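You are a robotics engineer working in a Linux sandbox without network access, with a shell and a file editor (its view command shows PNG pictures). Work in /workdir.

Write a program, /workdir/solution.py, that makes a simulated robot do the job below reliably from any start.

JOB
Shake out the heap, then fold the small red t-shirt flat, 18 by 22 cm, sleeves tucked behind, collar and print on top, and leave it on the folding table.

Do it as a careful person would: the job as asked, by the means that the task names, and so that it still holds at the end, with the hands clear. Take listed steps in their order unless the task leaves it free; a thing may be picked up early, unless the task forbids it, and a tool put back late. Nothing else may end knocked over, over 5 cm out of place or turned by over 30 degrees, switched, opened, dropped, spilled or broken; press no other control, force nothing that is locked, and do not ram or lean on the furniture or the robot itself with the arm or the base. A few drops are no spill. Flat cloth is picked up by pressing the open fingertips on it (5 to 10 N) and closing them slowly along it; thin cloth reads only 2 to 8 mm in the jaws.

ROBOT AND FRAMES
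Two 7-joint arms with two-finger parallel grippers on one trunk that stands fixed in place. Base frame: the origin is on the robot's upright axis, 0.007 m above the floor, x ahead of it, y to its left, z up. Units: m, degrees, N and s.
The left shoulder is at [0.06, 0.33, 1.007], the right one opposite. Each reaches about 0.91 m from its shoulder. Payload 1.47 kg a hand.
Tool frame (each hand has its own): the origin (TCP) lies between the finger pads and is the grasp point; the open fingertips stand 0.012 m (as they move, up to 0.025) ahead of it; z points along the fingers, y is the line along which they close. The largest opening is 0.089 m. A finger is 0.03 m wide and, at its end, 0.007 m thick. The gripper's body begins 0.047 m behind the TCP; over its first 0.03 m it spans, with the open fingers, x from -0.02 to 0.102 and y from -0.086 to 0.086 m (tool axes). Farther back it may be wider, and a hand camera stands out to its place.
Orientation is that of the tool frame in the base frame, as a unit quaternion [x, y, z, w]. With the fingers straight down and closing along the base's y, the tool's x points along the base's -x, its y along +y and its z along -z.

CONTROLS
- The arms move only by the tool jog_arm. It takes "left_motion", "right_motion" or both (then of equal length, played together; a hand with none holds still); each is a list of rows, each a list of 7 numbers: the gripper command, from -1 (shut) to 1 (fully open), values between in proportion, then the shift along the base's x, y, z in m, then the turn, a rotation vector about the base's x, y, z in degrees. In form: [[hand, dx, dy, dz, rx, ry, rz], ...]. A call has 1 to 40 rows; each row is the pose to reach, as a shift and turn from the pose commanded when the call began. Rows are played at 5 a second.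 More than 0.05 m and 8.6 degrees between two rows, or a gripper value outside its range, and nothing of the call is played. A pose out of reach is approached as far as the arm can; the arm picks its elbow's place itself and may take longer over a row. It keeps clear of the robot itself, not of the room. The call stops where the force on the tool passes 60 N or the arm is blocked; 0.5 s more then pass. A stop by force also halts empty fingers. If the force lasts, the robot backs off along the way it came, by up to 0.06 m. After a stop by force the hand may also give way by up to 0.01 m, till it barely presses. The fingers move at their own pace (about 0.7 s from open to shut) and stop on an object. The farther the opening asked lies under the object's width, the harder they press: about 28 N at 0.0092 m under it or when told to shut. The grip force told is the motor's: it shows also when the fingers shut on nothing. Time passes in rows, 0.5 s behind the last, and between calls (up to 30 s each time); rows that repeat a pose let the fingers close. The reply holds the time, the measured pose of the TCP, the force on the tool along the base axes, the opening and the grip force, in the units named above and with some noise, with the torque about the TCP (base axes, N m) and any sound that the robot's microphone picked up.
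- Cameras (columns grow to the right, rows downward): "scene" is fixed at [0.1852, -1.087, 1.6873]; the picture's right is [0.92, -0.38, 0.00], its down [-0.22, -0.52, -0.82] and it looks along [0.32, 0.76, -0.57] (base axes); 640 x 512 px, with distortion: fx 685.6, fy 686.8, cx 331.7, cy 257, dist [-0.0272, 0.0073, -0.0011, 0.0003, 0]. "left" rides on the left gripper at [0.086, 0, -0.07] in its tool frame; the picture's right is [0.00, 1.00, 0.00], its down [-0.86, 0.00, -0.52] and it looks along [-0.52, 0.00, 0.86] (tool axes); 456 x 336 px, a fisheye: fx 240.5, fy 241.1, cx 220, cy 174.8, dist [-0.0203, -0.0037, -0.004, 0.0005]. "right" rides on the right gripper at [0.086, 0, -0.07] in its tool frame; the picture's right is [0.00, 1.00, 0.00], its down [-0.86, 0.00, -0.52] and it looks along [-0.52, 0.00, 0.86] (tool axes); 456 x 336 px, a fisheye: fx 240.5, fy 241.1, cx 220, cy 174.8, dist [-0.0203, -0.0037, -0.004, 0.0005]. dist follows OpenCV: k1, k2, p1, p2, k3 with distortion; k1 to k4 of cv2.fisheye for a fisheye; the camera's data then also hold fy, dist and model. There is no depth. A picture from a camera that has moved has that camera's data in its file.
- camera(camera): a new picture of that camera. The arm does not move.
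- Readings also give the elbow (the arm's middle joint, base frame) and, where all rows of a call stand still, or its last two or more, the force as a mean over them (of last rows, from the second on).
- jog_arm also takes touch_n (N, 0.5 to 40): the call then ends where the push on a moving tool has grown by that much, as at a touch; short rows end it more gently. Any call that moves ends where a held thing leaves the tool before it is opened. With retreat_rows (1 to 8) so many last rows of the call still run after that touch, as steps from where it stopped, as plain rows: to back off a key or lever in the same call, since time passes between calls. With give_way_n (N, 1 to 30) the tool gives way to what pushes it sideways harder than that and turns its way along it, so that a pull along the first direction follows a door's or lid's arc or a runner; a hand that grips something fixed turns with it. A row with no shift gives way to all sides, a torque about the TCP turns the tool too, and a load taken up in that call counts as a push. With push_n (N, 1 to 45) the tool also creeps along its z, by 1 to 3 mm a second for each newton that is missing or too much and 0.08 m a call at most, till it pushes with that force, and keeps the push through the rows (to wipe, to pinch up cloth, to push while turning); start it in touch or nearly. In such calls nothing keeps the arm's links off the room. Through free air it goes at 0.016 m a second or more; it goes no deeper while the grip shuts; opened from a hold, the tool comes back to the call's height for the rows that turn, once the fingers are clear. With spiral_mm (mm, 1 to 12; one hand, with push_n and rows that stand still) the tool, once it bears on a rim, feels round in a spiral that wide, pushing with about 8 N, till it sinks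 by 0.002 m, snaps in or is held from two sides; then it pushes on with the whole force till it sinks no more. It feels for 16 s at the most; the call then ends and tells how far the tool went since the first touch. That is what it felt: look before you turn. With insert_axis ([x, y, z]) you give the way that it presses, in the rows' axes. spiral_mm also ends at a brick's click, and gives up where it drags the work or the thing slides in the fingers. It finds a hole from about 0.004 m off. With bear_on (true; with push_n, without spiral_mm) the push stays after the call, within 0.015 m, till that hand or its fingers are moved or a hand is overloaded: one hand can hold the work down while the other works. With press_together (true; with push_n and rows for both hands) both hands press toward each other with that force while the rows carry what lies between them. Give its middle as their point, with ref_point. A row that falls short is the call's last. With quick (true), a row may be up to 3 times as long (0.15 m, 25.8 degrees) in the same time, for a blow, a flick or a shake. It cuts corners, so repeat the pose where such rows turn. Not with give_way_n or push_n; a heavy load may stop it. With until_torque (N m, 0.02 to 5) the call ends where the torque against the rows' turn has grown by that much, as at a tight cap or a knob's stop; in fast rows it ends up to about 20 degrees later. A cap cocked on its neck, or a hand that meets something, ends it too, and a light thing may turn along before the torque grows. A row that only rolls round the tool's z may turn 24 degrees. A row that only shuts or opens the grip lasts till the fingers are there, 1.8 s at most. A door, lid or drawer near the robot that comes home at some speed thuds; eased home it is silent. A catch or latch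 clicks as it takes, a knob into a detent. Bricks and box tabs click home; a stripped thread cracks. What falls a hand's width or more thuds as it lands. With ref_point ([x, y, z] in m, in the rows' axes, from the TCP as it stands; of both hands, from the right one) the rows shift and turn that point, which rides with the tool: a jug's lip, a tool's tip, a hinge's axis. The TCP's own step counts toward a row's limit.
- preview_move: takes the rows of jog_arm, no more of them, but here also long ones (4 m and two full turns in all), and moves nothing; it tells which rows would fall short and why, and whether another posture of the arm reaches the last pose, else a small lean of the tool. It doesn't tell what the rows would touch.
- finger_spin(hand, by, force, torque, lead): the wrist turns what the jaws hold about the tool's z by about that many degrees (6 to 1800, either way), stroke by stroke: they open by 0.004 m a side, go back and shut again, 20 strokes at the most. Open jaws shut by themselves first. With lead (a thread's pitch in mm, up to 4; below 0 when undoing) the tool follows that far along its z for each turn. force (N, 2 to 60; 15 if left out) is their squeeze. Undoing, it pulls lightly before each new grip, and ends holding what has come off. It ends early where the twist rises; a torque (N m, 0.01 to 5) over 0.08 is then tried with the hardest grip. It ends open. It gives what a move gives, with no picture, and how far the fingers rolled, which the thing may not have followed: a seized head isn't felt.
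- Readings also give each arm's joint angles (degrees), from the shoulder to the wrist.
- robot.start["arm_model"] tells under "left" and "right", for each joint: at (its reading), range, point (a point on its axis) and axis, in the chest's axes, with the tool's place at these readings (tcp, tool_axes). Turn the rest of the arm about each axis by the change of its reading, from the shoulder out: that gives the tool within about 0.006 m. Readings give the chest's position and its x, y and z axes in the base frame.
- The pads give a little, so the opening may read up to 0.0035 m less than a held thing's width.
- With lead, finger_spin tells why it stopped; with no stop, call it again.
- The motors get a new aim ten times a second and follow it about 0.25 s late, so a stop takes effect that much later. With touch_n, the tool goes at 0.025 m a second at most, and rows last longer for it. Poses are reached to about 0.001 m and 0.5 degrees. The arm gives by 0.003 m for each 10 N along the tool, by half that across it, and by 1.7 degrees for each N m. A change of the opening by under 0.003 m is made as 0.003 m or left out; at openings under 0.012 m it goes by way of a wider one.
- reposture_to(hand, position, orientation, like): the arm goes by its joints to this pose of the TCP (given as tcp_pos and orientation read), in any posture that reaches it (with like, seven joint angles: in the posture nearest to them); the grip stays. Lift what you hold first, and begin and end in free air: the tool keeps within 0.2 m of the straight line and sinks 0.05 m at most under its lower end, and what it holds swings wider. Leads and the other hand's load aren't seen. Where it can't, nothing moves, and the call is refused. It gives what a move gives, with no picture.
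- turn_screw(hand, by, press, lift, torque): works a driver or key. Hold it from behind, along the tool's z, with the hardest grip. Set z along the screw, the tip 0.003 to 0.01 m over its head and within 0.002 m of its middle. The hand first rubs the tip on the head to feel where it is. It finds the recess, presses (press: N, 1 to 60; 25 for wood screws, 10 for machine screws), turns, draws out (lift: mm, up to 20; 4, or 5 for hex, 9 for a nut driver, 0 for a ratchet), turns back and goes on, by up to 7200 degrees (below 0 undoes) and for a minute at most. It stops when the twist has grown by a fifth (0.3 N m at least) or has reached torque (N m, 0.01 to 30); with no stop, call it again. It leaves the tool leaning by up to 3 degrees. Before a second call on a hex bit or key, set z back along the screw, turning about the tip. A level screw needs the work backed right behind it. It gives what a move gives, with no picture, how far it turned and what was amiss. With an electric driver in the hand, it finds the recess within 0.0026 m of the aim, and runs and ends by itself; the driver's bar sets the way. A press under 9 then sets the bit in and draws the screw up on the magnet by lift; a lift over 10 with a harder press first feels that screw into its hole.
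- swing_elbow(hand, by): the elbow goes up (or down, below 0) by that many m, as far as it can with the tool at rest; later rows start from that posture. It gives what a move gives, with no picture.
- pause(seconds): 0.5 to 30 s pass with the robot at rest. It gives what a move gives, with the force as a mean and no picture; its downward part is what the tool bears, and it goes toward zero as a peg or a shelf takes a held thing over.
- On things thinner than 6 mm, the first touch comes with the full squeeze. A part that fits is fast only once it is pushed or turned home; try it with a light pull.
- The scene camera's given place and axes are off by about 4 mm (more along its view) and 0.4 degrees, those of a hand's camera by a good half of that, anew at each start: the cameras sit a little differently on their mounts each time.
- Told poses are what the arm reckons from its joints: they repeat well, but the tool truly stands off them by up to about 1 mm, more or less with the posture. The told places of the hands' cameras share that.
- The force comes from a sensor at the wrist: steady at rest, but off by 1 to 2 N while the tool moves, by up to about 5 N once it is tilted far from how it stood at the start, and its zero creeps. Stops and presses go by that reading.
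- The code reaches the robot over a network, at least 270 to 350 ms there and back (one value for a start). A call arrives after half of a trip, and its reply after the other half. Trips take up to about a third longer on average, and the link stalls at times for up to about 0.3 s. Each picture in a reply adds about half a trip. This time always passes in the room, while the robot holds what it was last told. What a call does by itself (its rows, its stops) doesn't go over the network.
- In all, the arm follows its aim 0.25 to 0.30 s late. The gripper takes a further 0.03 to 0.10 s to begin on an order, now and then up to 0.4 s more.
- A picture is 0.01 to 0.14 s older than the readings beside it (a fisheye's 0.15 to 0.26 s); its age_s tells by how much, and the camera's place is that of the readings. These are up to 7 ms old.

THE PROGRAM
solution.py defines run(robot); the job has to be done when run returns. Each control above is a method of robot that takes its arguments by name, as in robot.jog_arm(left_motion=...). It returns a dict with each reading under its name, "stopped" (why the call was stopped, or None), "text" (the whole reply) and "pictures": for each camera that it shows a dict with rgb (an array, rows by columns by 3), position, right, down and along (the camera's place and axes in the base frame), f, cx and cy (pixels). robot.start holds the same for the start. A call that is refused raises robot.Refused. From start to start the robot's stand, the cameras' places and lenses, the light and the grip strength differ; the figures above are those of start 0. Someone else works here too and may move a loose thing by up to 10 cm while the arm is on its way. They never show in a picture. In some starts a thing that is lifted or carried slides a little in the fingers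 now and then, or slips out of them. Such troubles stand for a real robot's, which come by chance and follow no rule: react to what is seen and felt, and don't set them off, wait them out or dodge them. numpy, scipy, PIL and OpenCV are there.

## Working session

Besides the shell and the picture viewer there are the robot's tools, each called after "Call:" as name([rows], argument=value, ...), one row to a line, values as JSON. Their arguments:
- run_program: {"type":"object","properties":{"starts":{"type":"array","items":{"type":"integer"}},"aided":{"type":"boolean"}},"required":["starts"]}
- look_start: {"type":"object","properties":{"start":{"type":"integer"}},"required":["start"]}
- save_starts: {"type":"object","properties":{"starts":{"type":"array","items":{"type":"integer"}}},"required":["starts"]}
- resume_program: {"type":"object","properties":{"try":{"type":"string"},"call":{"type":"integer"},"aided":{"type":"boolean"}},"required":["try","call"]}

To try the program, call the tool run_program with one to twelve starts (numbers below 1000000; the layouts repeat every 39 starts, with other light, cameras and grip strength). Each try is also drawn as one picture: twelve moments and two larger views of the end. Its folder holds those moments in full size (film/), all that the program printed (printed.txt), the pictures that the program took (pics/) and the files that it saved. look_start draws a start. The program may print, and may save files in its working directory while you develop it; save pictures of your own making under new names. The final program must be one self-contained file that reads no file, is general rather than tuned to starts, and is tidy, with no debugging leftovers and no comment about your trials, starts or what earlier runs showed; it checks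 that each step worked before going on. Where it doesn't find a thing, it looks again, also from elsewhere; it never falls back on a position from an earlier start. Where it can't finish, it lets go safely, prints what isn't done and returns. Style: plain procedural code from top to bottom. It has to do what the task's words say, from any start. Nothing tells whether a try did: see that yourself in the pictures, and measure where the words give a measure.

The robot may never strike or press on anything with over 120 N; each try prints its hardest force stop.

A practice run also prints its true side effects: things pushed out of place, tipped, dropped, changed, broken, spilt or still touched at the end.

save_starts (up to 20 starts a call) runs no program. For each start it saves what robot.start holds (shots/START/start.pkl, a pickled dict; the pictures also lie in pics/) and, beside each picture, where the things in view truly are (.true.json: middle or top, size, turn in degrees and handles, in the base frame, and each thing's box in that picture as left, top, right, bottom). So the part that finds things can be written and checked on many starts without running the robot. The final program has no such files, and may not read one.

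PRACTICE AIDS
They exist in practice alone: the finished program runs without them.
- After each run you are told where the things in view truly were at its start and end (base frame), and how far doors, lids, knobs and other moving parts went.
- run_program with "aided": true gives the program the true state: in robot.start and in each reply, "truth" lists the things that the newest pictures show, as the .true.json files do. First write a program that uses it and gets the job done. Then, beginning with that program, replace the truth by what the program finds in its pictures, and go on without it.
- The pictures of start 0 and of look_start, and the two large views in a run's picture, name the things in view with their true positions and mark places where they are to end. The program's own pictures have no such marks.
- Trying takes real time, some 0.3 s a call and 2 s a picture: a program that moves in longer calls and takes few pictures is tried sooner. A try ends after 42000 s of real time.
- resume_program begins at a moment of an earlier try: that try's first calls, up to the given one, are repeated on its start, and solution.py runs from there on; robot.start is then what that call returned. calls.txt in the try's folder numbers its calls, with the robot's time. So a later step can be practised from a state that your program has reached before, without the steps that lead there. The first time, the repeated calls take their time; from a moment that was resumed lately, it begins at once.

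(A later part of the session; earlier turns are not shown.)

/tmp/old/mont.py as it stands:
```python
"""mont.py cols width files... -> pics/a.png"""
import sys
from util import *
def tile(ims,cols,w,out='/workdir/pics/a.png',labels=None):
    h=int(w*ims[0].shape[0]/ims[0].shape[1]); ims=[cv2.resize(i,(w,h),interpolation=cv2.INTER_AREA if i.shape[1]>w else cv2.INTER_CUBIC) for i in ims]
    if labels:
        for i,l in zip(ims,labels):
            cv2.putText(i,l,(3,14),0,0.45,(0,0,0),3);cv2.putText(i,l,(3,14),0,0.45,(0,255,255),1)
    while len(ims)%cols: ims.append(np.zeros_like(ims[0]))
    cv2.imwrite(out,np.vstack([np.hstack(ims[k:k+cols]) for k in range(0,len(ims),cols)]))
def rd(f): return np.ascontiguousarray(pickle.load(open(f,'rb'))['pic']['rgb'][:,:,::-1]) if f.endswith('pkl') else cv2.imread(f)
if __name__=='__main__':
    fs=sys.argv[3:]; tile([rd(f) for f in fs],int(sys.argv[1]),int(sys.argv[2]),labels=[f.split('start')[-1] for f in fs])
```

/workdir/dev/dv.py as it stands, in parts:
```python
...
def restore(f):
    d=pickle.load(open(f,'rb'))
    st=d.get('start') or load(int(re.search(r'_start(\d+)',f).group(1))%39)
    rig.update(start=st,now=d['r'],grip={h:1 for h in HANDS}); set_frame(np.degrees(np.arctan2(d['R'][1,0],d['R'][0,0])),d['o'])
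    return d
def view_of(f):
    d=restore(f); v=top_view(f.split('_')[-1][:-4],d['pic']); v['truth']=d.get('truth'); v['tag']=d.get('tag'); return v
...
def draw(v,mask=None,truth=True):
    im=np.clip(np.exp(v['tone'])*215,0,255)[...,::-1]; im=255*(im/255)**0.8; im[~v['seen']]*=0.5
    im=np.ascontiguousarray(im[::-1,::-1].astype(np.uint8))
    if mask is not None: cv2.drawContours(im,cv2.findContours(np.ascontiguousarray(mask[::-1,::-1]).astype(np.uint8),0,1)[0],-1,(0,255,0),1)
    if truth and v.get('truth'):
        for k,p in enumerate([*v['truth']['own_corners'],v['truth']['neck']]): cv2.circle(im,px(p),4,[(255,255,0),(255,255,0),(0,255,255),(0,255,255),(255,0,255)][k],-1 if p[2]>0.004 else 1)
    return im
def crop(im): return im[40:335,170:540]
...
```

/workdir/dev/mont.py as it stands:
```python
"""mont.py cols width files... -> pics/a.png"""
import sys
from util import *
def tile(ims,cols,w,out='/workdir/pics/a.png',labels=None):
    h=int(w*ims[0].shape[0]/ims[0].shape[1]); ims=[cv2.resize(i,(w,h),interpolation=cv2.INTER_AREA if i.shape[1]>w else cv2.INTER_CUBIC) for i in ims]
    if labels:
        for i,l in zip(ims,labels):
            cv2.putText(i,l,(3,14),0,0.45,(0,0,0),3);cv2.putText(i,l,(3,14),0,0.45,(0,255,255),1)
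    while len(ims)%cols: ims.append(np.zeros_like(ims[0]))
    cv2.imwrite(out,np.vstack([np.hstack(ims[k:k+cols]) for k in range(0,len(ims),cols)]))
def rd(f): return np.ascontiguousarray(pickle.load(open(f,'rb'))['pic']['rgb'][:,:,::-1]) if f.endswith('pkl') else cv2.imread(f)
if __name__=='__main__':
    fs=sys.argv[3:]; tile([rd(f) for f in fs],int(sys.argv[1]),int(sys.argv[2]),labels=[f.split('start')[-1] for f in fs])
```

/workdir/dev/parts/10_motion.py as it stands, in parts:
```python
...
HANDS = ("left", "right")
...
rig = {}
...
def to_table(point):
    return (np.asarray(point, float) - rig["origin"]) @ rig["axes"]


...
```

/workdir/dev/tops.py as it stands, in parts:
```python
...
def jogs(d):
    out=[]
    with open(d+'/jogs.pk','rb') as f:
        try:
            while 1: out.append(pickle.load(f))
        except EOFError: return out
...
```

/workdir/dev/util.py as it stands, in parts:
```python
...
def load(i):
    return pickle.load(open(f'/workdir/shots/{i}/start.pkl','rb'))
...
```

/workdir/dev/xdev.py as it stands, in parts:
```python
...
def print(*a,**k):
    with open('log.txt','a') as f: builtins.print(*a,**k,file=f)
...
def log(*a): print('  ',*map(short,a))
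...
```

```bash
cd /workdir/dev; python3 pk3.py 4 400 ../runs/030_start*; cat pk3.py
```

```text
"""per packet: close top view (rectified) + scene crop"""
from dv import *
ims=[];lab=[]
for d in sys.argv[3:]:
    L=open(d+'/log.txt').read().split('\n')
    for i,l in enumerate(L):
        if not l.strip().startswith('rect'): continue
        top=[x for x in L[:i] if x.startswith('==')][-1].split(); n=int(top[1][1:]); f=glob.glob(f'{d}/s{n:03d}_*')[0]
        v=view_of(f); c=MAP[shirt_cells(v)].mean(0); lie=pickle.load(open(f,'rb'))['memo']['lie']
        cl=[x.split()[1] for x in L[i:i+6] if 'close s' in x]; w=view_of(glob.glob(f'{d}/{cl[0]}_*')[0]) if cl else v
        g=np.linspace(.15,-.15,300); P=c+spun(np.stack(np.meshgrid(-g,-g,indexing='ij'),-1),lie['angle'])
        im=sample(w['picture'],np.dstack([P,np.full(P.shape[:2],0.015)])@rig['axes'].T+rig['origin'])[0][...,::-1]; ims.append(np.ascontiguousarray((255*(im/255)**0.75).astype('u1'))); lab.append(d.split('start')[-1]+top[1]+' z'+top[-1])
        s=glob.glob(f'{d}/s{n+1:03d}_scene*')
        if s:
            p=pickle.load(open(s[0],'rb'))['pic']; u,vv,_=project(p,np.array([at(c,0.02),at(c,0.02)+0.17*p['right']@rig['axes'] if 0 else at(c,0.02)])@rig['axes'].T+rig['origin']); r=int(0.16*p['f']/np.linalg.norm(to_table(p['position'])-at(c,0)))
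            im=cv2.getRectSubPix(p['rgb'],(2*r,2*r),(float(u[0]),float(vv[0])))[...,::-1]; ims.append(cv2.resize((255*(im/255)**0.75).astype('u1'),(300,300),interpolation=cv2.INTER_CUBIC)); lab.append('')
tile(ims,int(sys.argv[1]),int(sys.argv[2]),labels=lab)
```

View /workdir/pics/a.png

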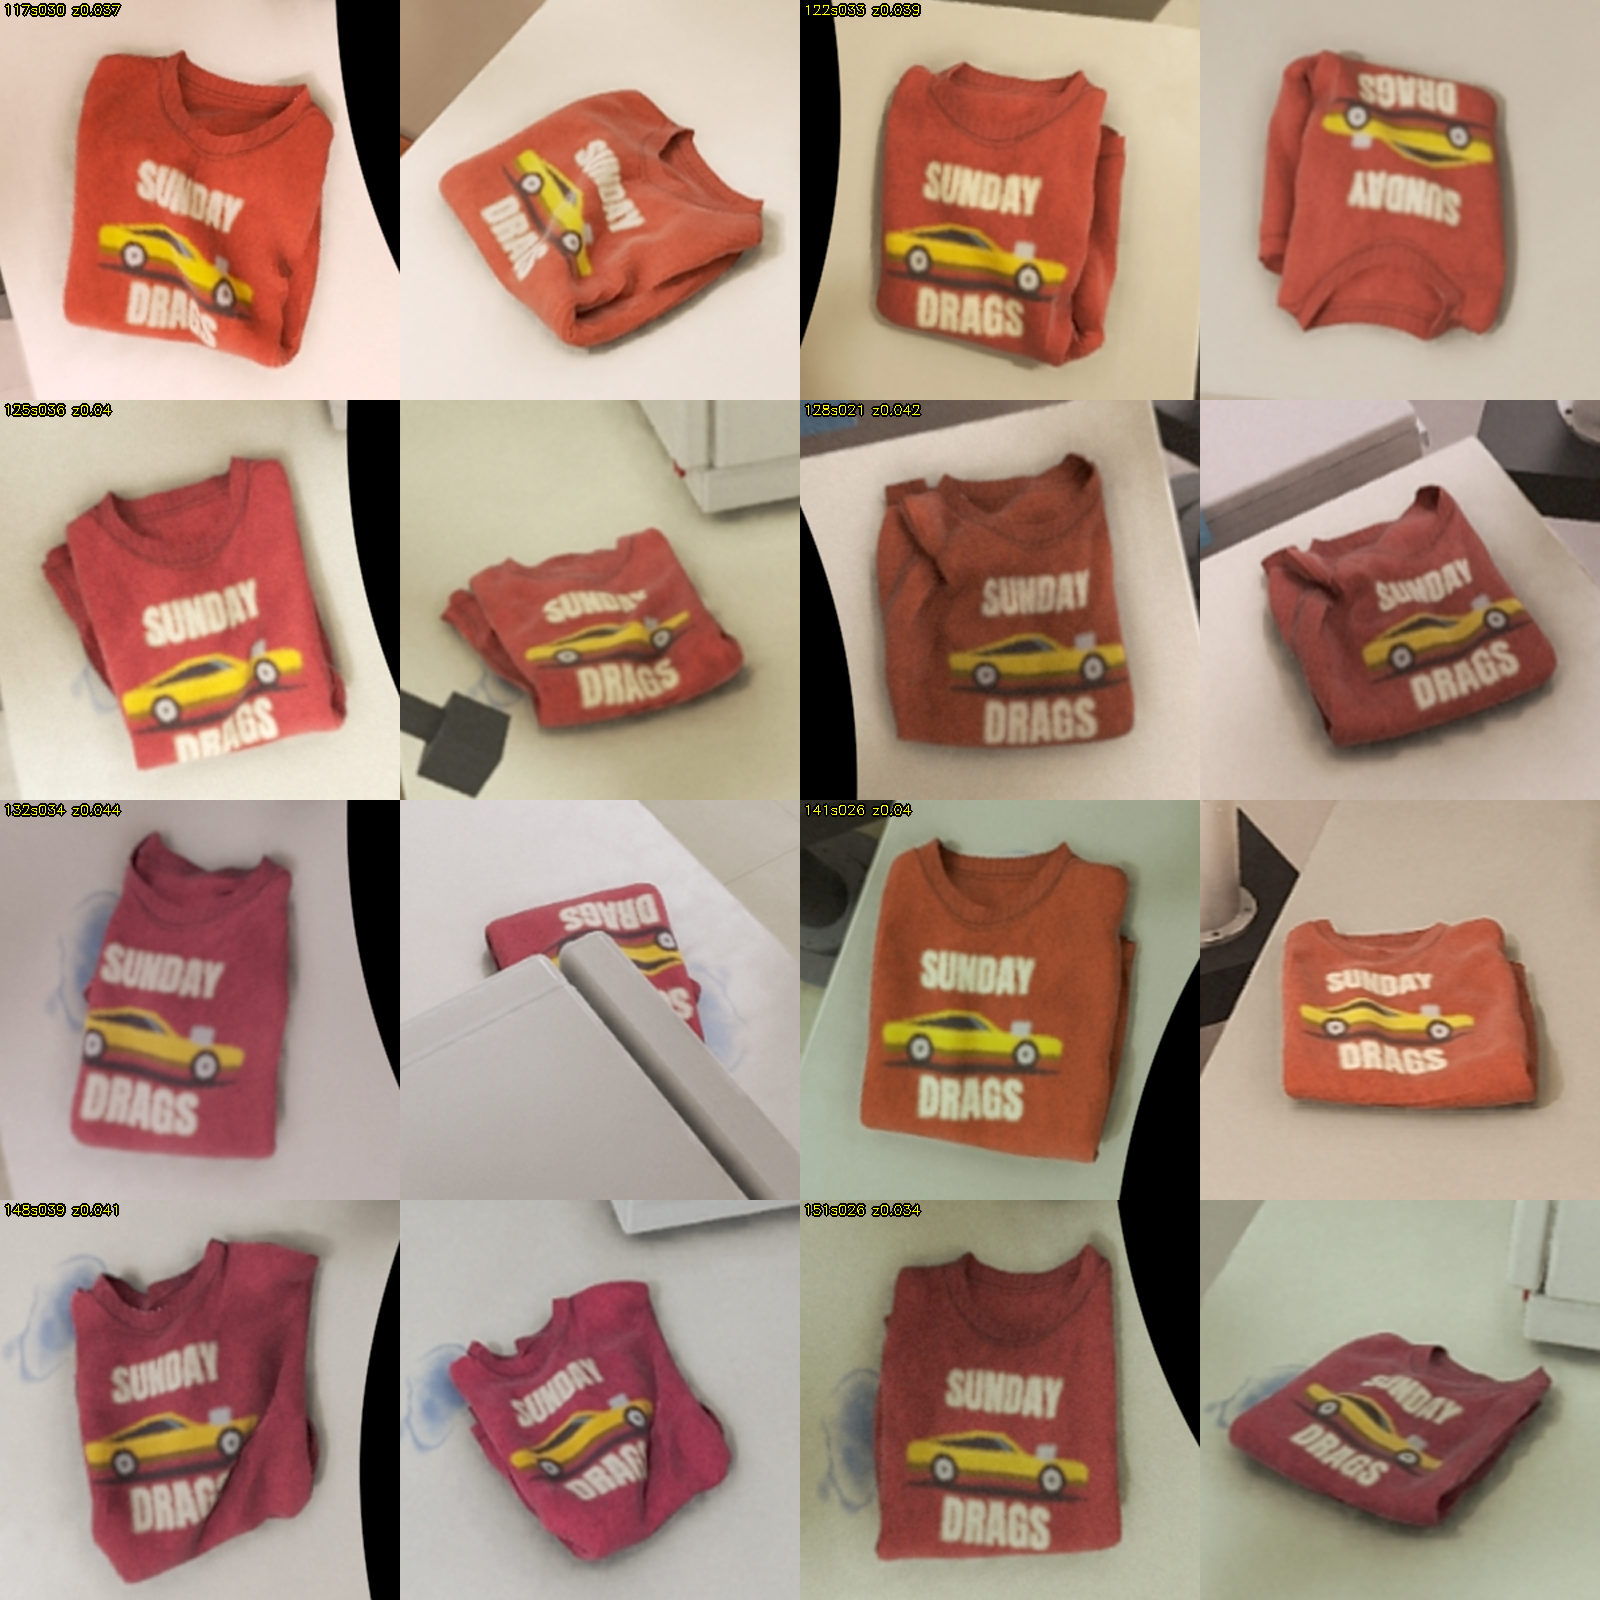

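```bash
cd /workdir/dev; python3 tops.py 9 215 030_start146 030_start163 030_start176; cat tops.py; python3 t52.py ../runs/030_start146 ../runs/030_start163 ../runs/030_start176
```

```text
"""tops.py cols width run... : top views of runs with the pinch places"""
from dv import *
def jogs(d):
    out=[]
    with open(d+'/jogs.pk','rb') as f:
        try:
            while 1: out.append(pickle.load(f))
        except EOFError: return out
if __name__=='__main__':
  ims=[];lab=[]
  for r in sys.argv[3:]:
    d=r if '/' in r else '../runs/'+r; J=jogs(d); fs=sorted(glob.glob(d+'/s*_top_*')); T=[pickle.load(open(f,'rb'))['r']['t'] for f in fs]+[1e9]
    for k,f in enumerate(fs):
        if k and T[k]-T[k-1]<7: continue
        v=view_of(f); im=draw(v,None); nxt=[t for t in T if t>T[k]+7][0]
        for a,kw,b in J:
            if 'push_n' in kw and T[k]<b['t']<nxt:
                for h in HANDS:
                    if h+'_motion' in kw:
                        p=to_table(b[h+'_tcp_pos']); y=(rig['axes'].T@Rotation.from_quat(b[h+'_orientation']).as_matrix())[:,1]*0.02
                        cv2.line(im,px(p-y),px(p+y),(0,200,0),2); cv2.putText(im,f"{h[0]}{b[h+'_gripper_width']*1000:.1f}",px(p+[0.025,0.02,0]),0,0.45,(255,0,0),1)
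        ims.append(crop(im)); lab.append(r.split('start')[-1]+f.split('/')[-1][:4]+f" {T[k]:.0f}s")
  tile(ims,int(sys.argv[1]),int(sys.argv[2]),labels=lab)
146 l t6*>33 T2*>39 T2*t1*/44>64 t1*/44>66 h1>40 h1*t2/52>62 T1/34>73 h4*H5*/25>57 N5>32 N4*H4*/43>43 h2*/44>51 h4>40 h4N3*/44>45 H2*>41
163 l t3*>32 h2>40 h2*N10/46>43 t1/50>56 h1T1/34>64 h4*t1/47>48 T1/36>38 t10>44 t6h2/49>48 T1>38 T1*t2/47>85 t2/48>83 h1>53 h2t1/52>55 T1/34>87
176 l N6*>41 t7h3/48>56 T1/39>76 h1>43 h2*N5*/46>49 H5*/21>57 T3>37 T2H1/50>58 t1/47>60 h0>48 h1t2/52>55 T1/34>72 h3*H7*/30>32 H5*T2/45>33 h0>49
```

View /workdir/pics/a.png

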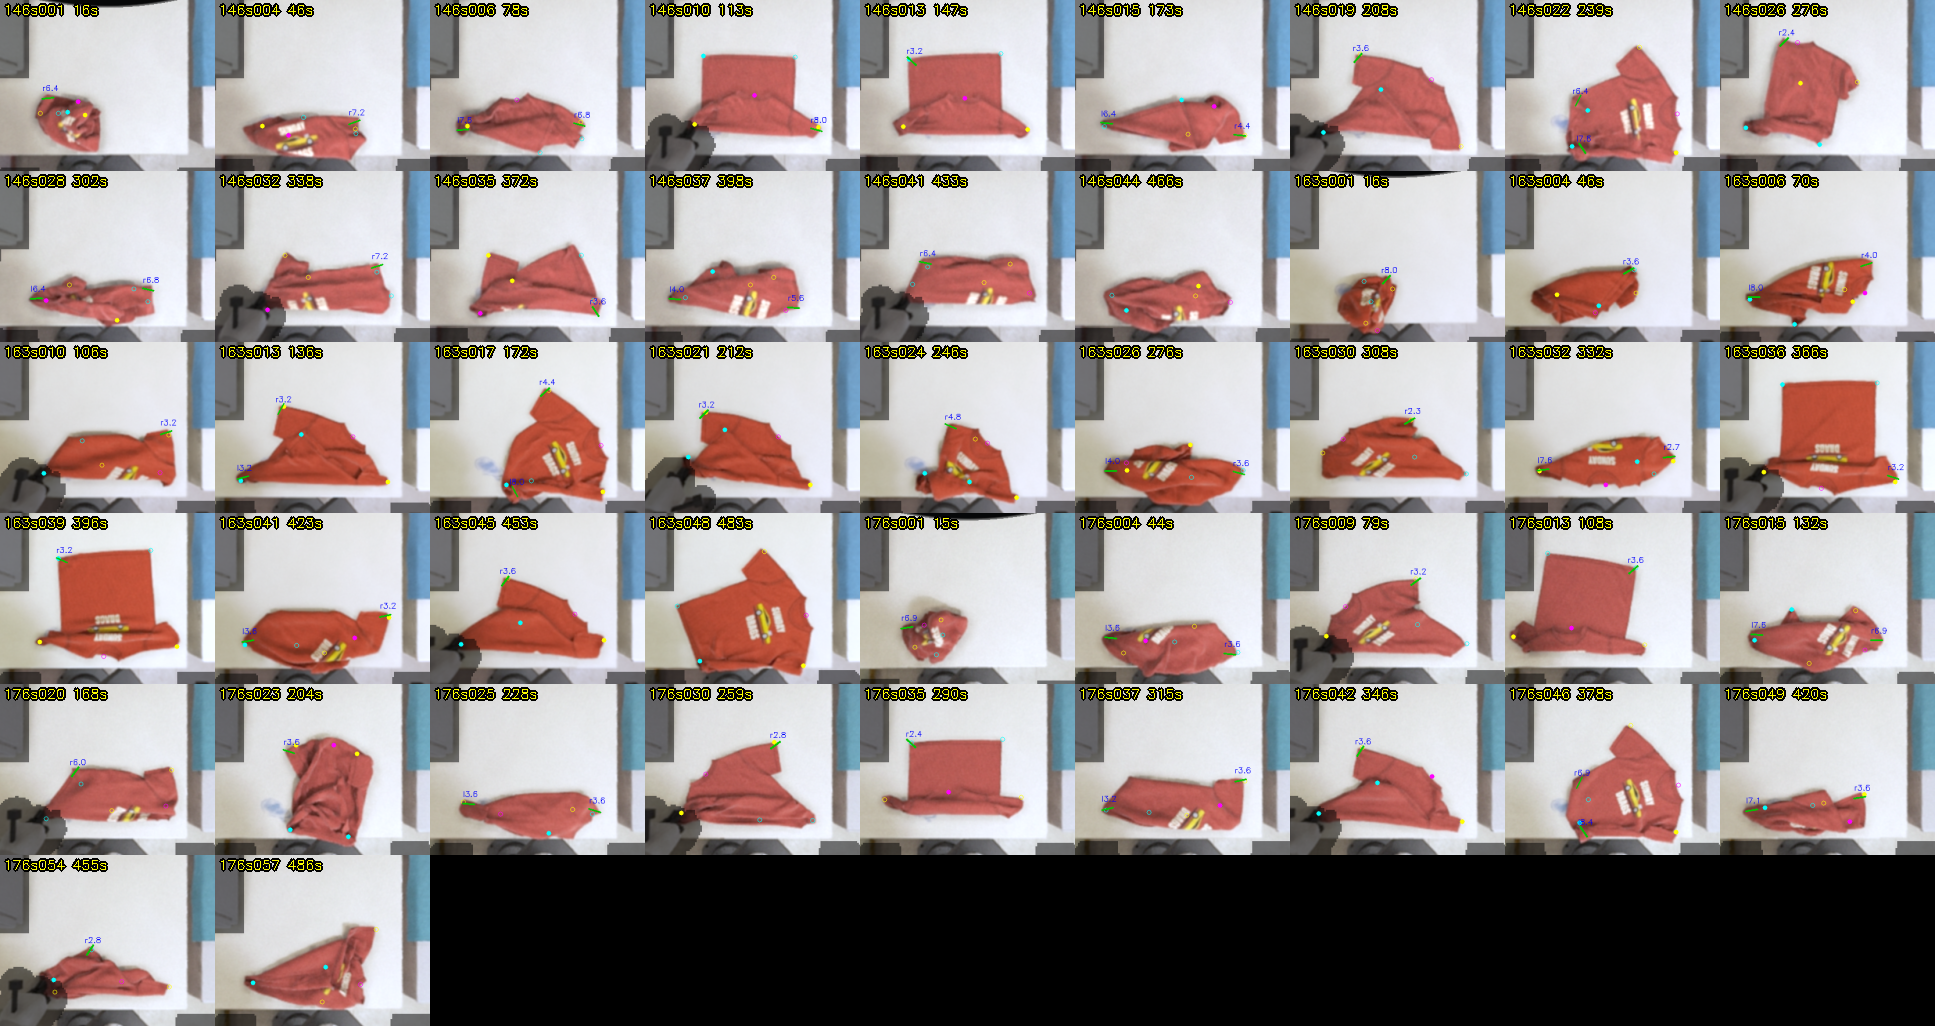

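```bash
cd /workdir/dev; cat > t92.py <<'E'
import glob,re,collections
def stand(n):
    n%=39
    return 'C' if n in(7,20,29) else 'D' if n in(2,11,17) else 'B' if n in(3,5,6,10,13,16,18,22,23,24,27,31,32,33,36) else 'A'
R=collections.defaultdict(list)
for d in sorted(glob.glob('../runs/02[7-9]_start*')+glob.glob('../runs/03*_start*')):
    n=int(d.split('start')[-1])
    try: L=open(d+'/log.txt').read().split('\n')
    except: continue
    for i,l in enumerate(L):
        m=re.match(r'\s*laid ([\d.]+) (\w+) (\w+) \[([-\d.]+)',l)
        if m:
            o=[x.split()[3] for x in L[i:] if x.startswith('==')]
            g=float(m[1]); kind='last' if m[3]=='True' and g<0.315 else 'lastside' if m[3]=='True' else 'edge' if g<0.39 else None
            if kind and o: R[stand(n),kind].append(f"{d[8:11]}.{n}:{float(m[4])*100:.0f}>{o[0][1:]}")
for k in sorted(R): print(k,' '.join(R[k]))
E
python3 t92.py
```

```text
('A', 'edge') 028.34:24>.92 028.37:24>.92 028.38:24>.85 028.38:24>.93 028.38:24>.71 029.48:24>.78 029.48:24>.86 029.53:24>.84 030.117:24>.91 030.117:24>.9 030.125:24>.9 030.132:24>.85 030.132:24>.7 030.151:24>.9
('A', 'last') 028.34:24>.91 028.35:24>.86 029.43:24>.93 029.48:24>.77 029.48:16>.74 029.48:20>.81 029.48:18>.79 029.53:24>.85 030.125:24>.89 030.132:24>.79 030.132:24>.92 030.151:24>.85
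('A', 'lastside') 028.34:24>.92 028.35:24>.95 028.37:24>.94 029.43:24>.9 029.48:22>.88 030.132:24>.92 030.151:24>.94
('B', 'edge') 028.33:12>.64 028.36:12>.7 028.42:8>.85 028.42:8>.72 028.42:8>.5 028.44:14>.87 029.45:10>.8 029.55:10>.71 030.122:14>.82 030.127:12>.8 030.127:10>.74 030.127:12>.81 030.141:12>.87 030.141:12>.92 030.141:12>.81 030.148:10>.53
('B', 'last') 028.33:12>.82 028.33:12>.82 028.33:14>.88 028.36:12>.71 028.36:12>.75 028.36:12>.74 028.36:12>.92 028.42:10>.69 028.42:8>.87 028.42:10>.71 028.44:14>.97 028.44:14>.77 028.44:14>.82 029.45:8>.86 029.52:10>.79 029.52:10>.78 029.55:10>.84 029.55:10>.74 029.55:10>.73 029.55:8>.81 030.122:14>.92 030.122:14>.89 030.127:12>.77 030.127:12>.9 030.141:14>.9
('B', 'lastside') 028.33:12>.92 028.36:12>.85 028.44:14>.9 029.45:10>.7 029.52:10>.75 029.55:8>.82 030.141:12>.84 030.148:12>.89
('C', 'edge') 028.46:8>.75 028.46:8>.72 028.98:8>.83 029.107:10>.54 029.107:10>.67 029.107:0>.62 029.107:4>.75 029.137:10>.67 029.137:10>.76 029.137:10>.59 029.137:8>.55 029.137:8>.43 029.85:10>.71 029.85:8>.83 030.146:8>.73 030.146:10>.57 030.163:6>.64 030.163:10>.38 030.163:10>.87 030.176:8>.57 030.176:8>.72
('C', 'last') 028.46:4>.48 028.46:8>.58 028.98:6>.7 029.85:4>.63
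('C', 'lastside') 028.98:10>.84 028.98:8>.72 029.107:10>.86 029.85:8>.6
('D', 'edge') 028.50:8>.86 028.50:6>.59 028.50:6>.65 028.56:4>.64 028.56:4>.62 028.56:4>.7 029.80:4>.65 029.89:8>.86 029.89:8>.68 029.89:8>.8 029.89:8>.78 029.95:6>.63 029.95:4>.67 029.95:4>.75 030.128:8>.87 030.128:6>.65
('D', 'last') 028.50:8>.83 028.50:8>.84 028.50:8>.64 028.50:10>.79 028.56:6>.67 029.95:6>.9 029.95:6>.83 030.128:8>.72
('D', 'lastside') 028.50:8>.74 029.95:6>.81 030.128:8>.89
```

```bash
cd /workdir/dev; cat > t93.py <<'E'
from dv import *
def stand(n):
    n%=39
    return 'C' if n in(7,20,29) else 'D' if n in(2,11,17) else 'B' if n in(3,5,6,10,13,16,18,22,23,24,27,31,32,33,36) else 'A'
R=[]
for d in sorted(sum([glob.glob(f'../runs/{p}_start*') for p in sys.argv[2:]],[])):
    n=int(d.split('start')[-1]); L=open(d+'/log.txt').read().split('\n')
    if stand(n) not in sys.argv[1]: continue
    for i,l in enumerate(L):
        m=re.match(r'\s*laid ([\d.]+) (\w+) (\w+) \[([-\d.]+)',l)
        if m and m[3]=='True':
            o=[x.split() for x in L[i:] if x.startswith('==')]
            if o: R.append((stand(n),glob.glob(f'{d}/{o[0][1]}_*')[0],f"{stand(n)}{n} {float(m[4])*100:.0f}>{o[0][3]}"))
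R.sort(); tile([crop(draw(view_of(f),None)) for _,f,_ in R],9,215,labels=[r[2] for r in R])
E
python3 t93.py BCD 028 029 030
```

```text
(no output)
```

View /workdir/pics/a.png

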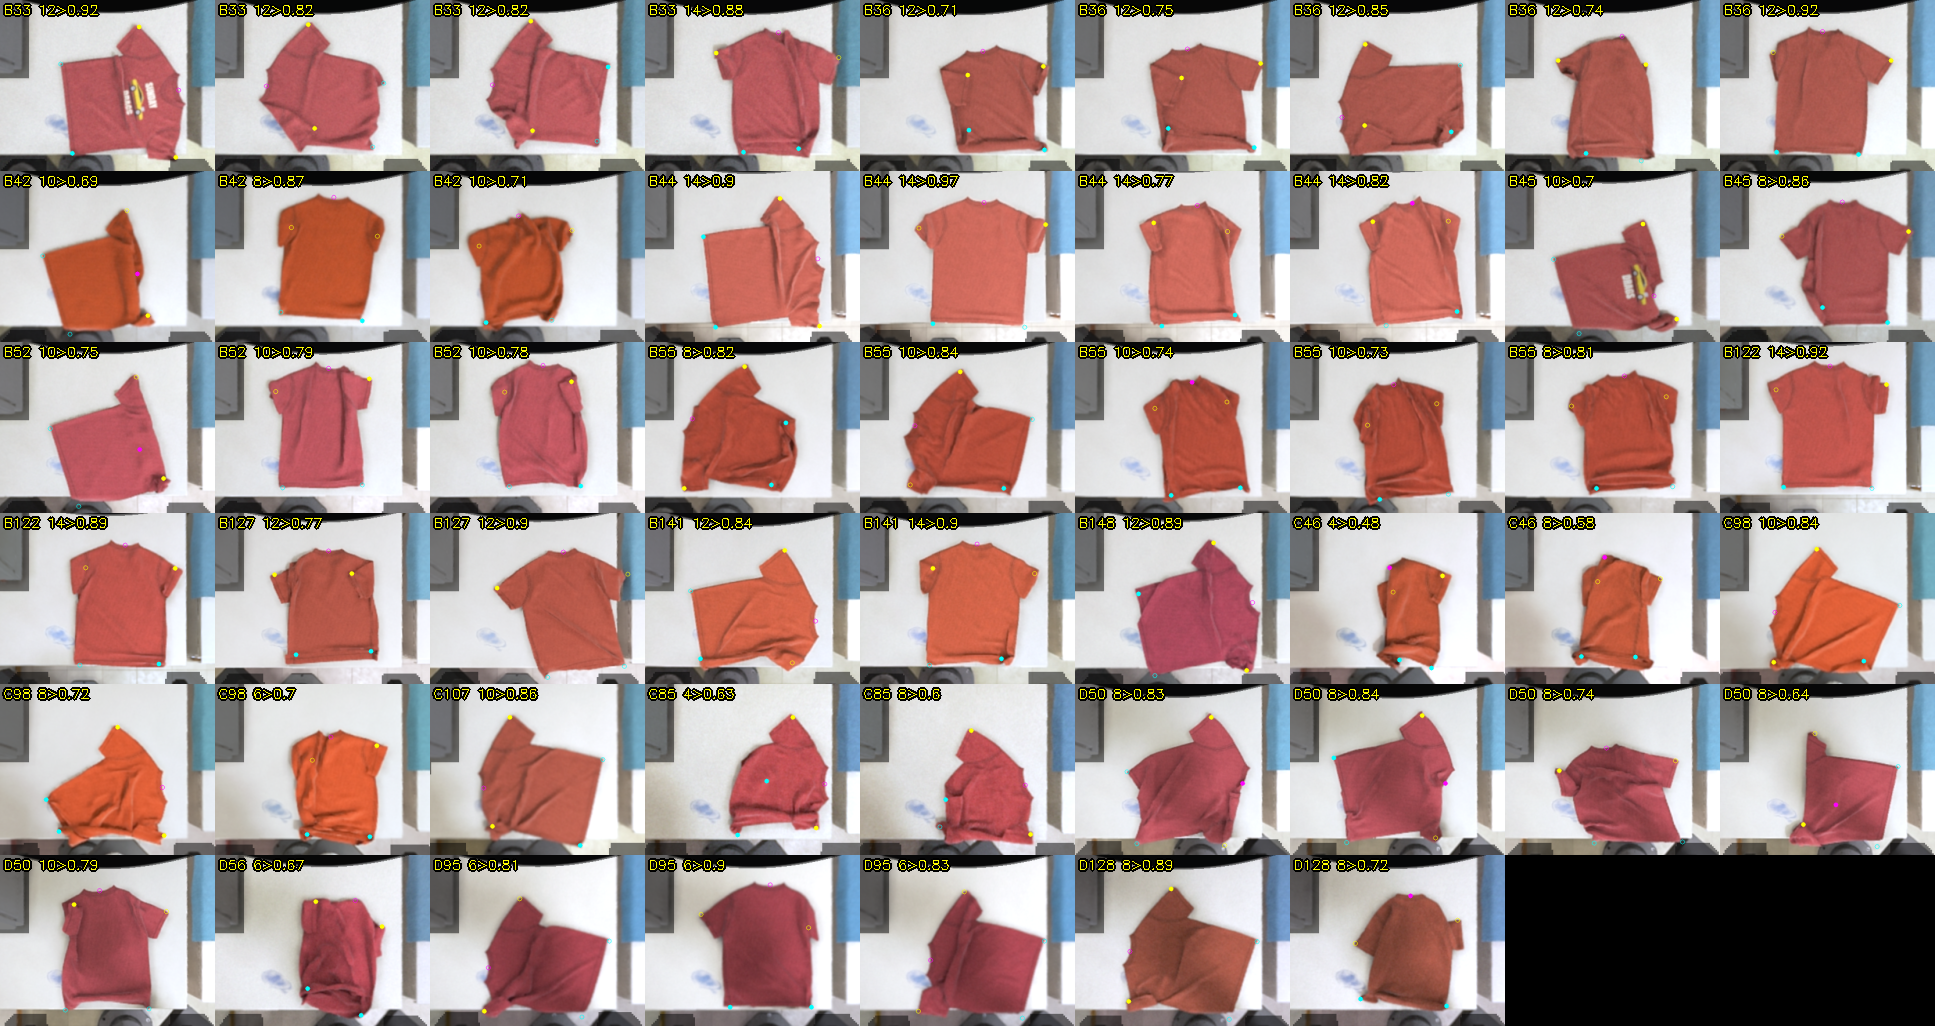

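```bash
cd /workdir/dev; cat > t94.py <<'E'
from tops import *
for d in sys.argv[1:]:
    fs=sorted(glob.glob(d+'/s*_top_*')); T=[(x['r']['t'],x['truth'] and x['truth']['lies_open']) for x in (pickle.load(open(f,'rb')) for f in fs)]; restore(fs[-1]); o=[]
    for a,k,b in jogs(d):
        if k.get('quick') and len(k.get('left_motion',[]))==11==len(k.get('right_motion',[])) and k['left_motion'][0][0]==-1 and k['left_motion'][-1][3]<-0.2:
            P={h:to_table(a[h+'_tcp_pos'])+np.array(k[h+'_motion'])[:,1:4]@rig['axes'] for h in HANDS}; x=P['left'][:,0]
            o.append(f"g{100*(P['left'][-1,1]-P['right'][-1,1]):.0f} y{100*P['right'][-1,1]:.0f} b{100*(x[3]-x[0]):.0f} t{100*(x[3]-x[-1]):.0f} {b['t']-a['t']:.1f}s>{next((v for t,v in T if t>b['t']),0)}")
    print(d[8:],' | '.join(o))
E
python3 t94.py ../runs/030_start{146,163,176,128,127,117} ../runs/028_start{46,98} ../runs/029_start{85,107,55}
```

```text
030_start146 g43 y-30 b22 t10 3.9s>0.64 | g43 y-27 b22 t12 3.4s>0.66 | g51 y-32 b22 t10 3.0s>0.62 | g34 y-29 b22 t8 3.1s>0.73 | g24 y-9 b22 t10 3.3s>0.57 | g42 y-29 b22 t10 3.4s>0.43 | g43 y-30 b22 t10 3.2s>0.51 | g43 y-30 b22 t10 3.9s>0.45
030_start163 g45 y-31 b22 t12 3.2s>0.43 | g49 y-32 b22 t12 3.3s>0.56 | g33 y-30 b22 t6 3.2s>0.64 | g46 y-31 b22 t12 3.1s>0.48 | g35 y-25 b22 t10 3.9s>0.38 | g48 y-31 b22 t12 3.2s>0.48 | g46 y-31 b22 t12 3.2s>0.85 | g47 y-31 b22 t12 3.1s>0.83 | g51 y-32 b22 t10 3.2s>0.55 | g34 y-25 b22 t10 3.3s>0.87
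030_start176 g47 y-31 b22 t14 3.3s>0.56 | g38 y-19 b22 t12 3.2s>0.76 | g45 y-31 b22 t14 3.2s>0.49 | g20 y-18 b22 t8 3.2s>0.57 | g50 y-32 b22 t10 3.4s>0.58 | g46 y-27 b22 t12 3.3s>0.6 | g51 y-32 b22 t10 3.3s>0.55 | g33 y-29 b22 t8 3.1s>0.72 | g44 y-30 b22 t12 3.1s>0.33
030_start128 g47 y-31 b22 t8 3.3s>0.82 | g36 y-27 b22 t8 3.4s>0.89 | g48 y-29 b22 t6 3.4s>0.4 | g47 y-31 b22 t8 3.4s>0.66 | g33 y-31 b22 t8 3.1s>0.87 | g28 y-26 b22 t8 3.2s>0.72 | g30 y-19 b22 t6 3.2s>0.65
030_start127 g45 y-31 b22 t10 3.1s>0.41 | g42 y-28 b22 t12 3.1s>0.42 | g48 y-31 b22 t8 3.1s>0.53 | g35 y-24 b22 t12 3.1s>0.8 | g28 y-26 b22 t10 3.1s>0.74 | g30 y-25 b22 t12 3.0s>0.77 | g49 y-31 b22 t8 3.1s>0.52 | g34 y-28 b22 t12 3.1s>0.81 | g28 y-29 b22 t12 3.2s>0.9
030_start117 g49 y-32 b22 t6 3.1s>0.62 | g47 y-31 b22 t10 3.1s>0.72 | g33 y-26 b22 t24 3.1s>0.91 | g47 y-31 b22 t8 3.1s>0.4 | g49 y-32 b22 t8 3.2s>0.66 | g49 y-31 b22 t10 3.1s>0.68 | g31 y-25 b22 t24 3.1s>0.9
028_start46 
028_start98 
029_start85 g46 y-31 b22 t12 3.3s>0.61 | g45 y-28 b22 t12 3.3s>0.68 | g36 y-26 b22 t10 4.0s>0.71 | g51 y-33 b22 t12 3.3s>0.52 | g46 y-27 b22 t12 3.3s>0.7 | g46 y-31 b22 t12 3.3s>0.48 | g31 y-22 b22 t8 3.3s>0.83 | g28 y-28 b22 t4 3.2s>0.63 | g51 y-33 b22 t12 4.1s>0.55 | g34 y-28 b22 t8 3.3s>0.6 | g51 y-32 b22 t12 3.3s>0.34 | g47 y-29 b22 t12 3.2s>0.47
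029_start107 g46 y-31 b22 t12 3.2s>0.4 | g45 y-30 b22 t12 3.2s>0.44 | g43 y-29 b22 t10 3.2s>0.63 | g48 y-29 b22 t12 3.2s>0.46 | g45 y-30 b22 t12 4.0s>0.76 | g34 y-25 b22 t10 3.2s>0.86 | g40 y-20 b22 t12 3.2s>0.62 | g36 y-26 b22 t10 3.5s>0.54 | g46 y-31 b22 t12 3.3s>0.36 | g33 y-25 b22 t10 3.1s>0.67 | g27 y-31 b22 t0 3.1s>0.62 | g36 y-34 b22 t4 3.1s>0.75
029_start55 g45 y-30 b22 t8 3.2s>0.53 | g35 y-21 b22 t8 3.2s>0.82 | g28 y-21 b22 t10 3.2s>0.84 | g27 y-26 b22 t10 3.4s>0.71 | g29 y-27 b22 t10 3.3s>0.74 | g29 y-27 b22 t10 3.5s>0.73 | g29 y-27 b22 t8 3.2s>0.81 | g47 y-31 b22 t8 3.2s>0.37 | g43 y-31 b22 t8 3.3s>0.54
```

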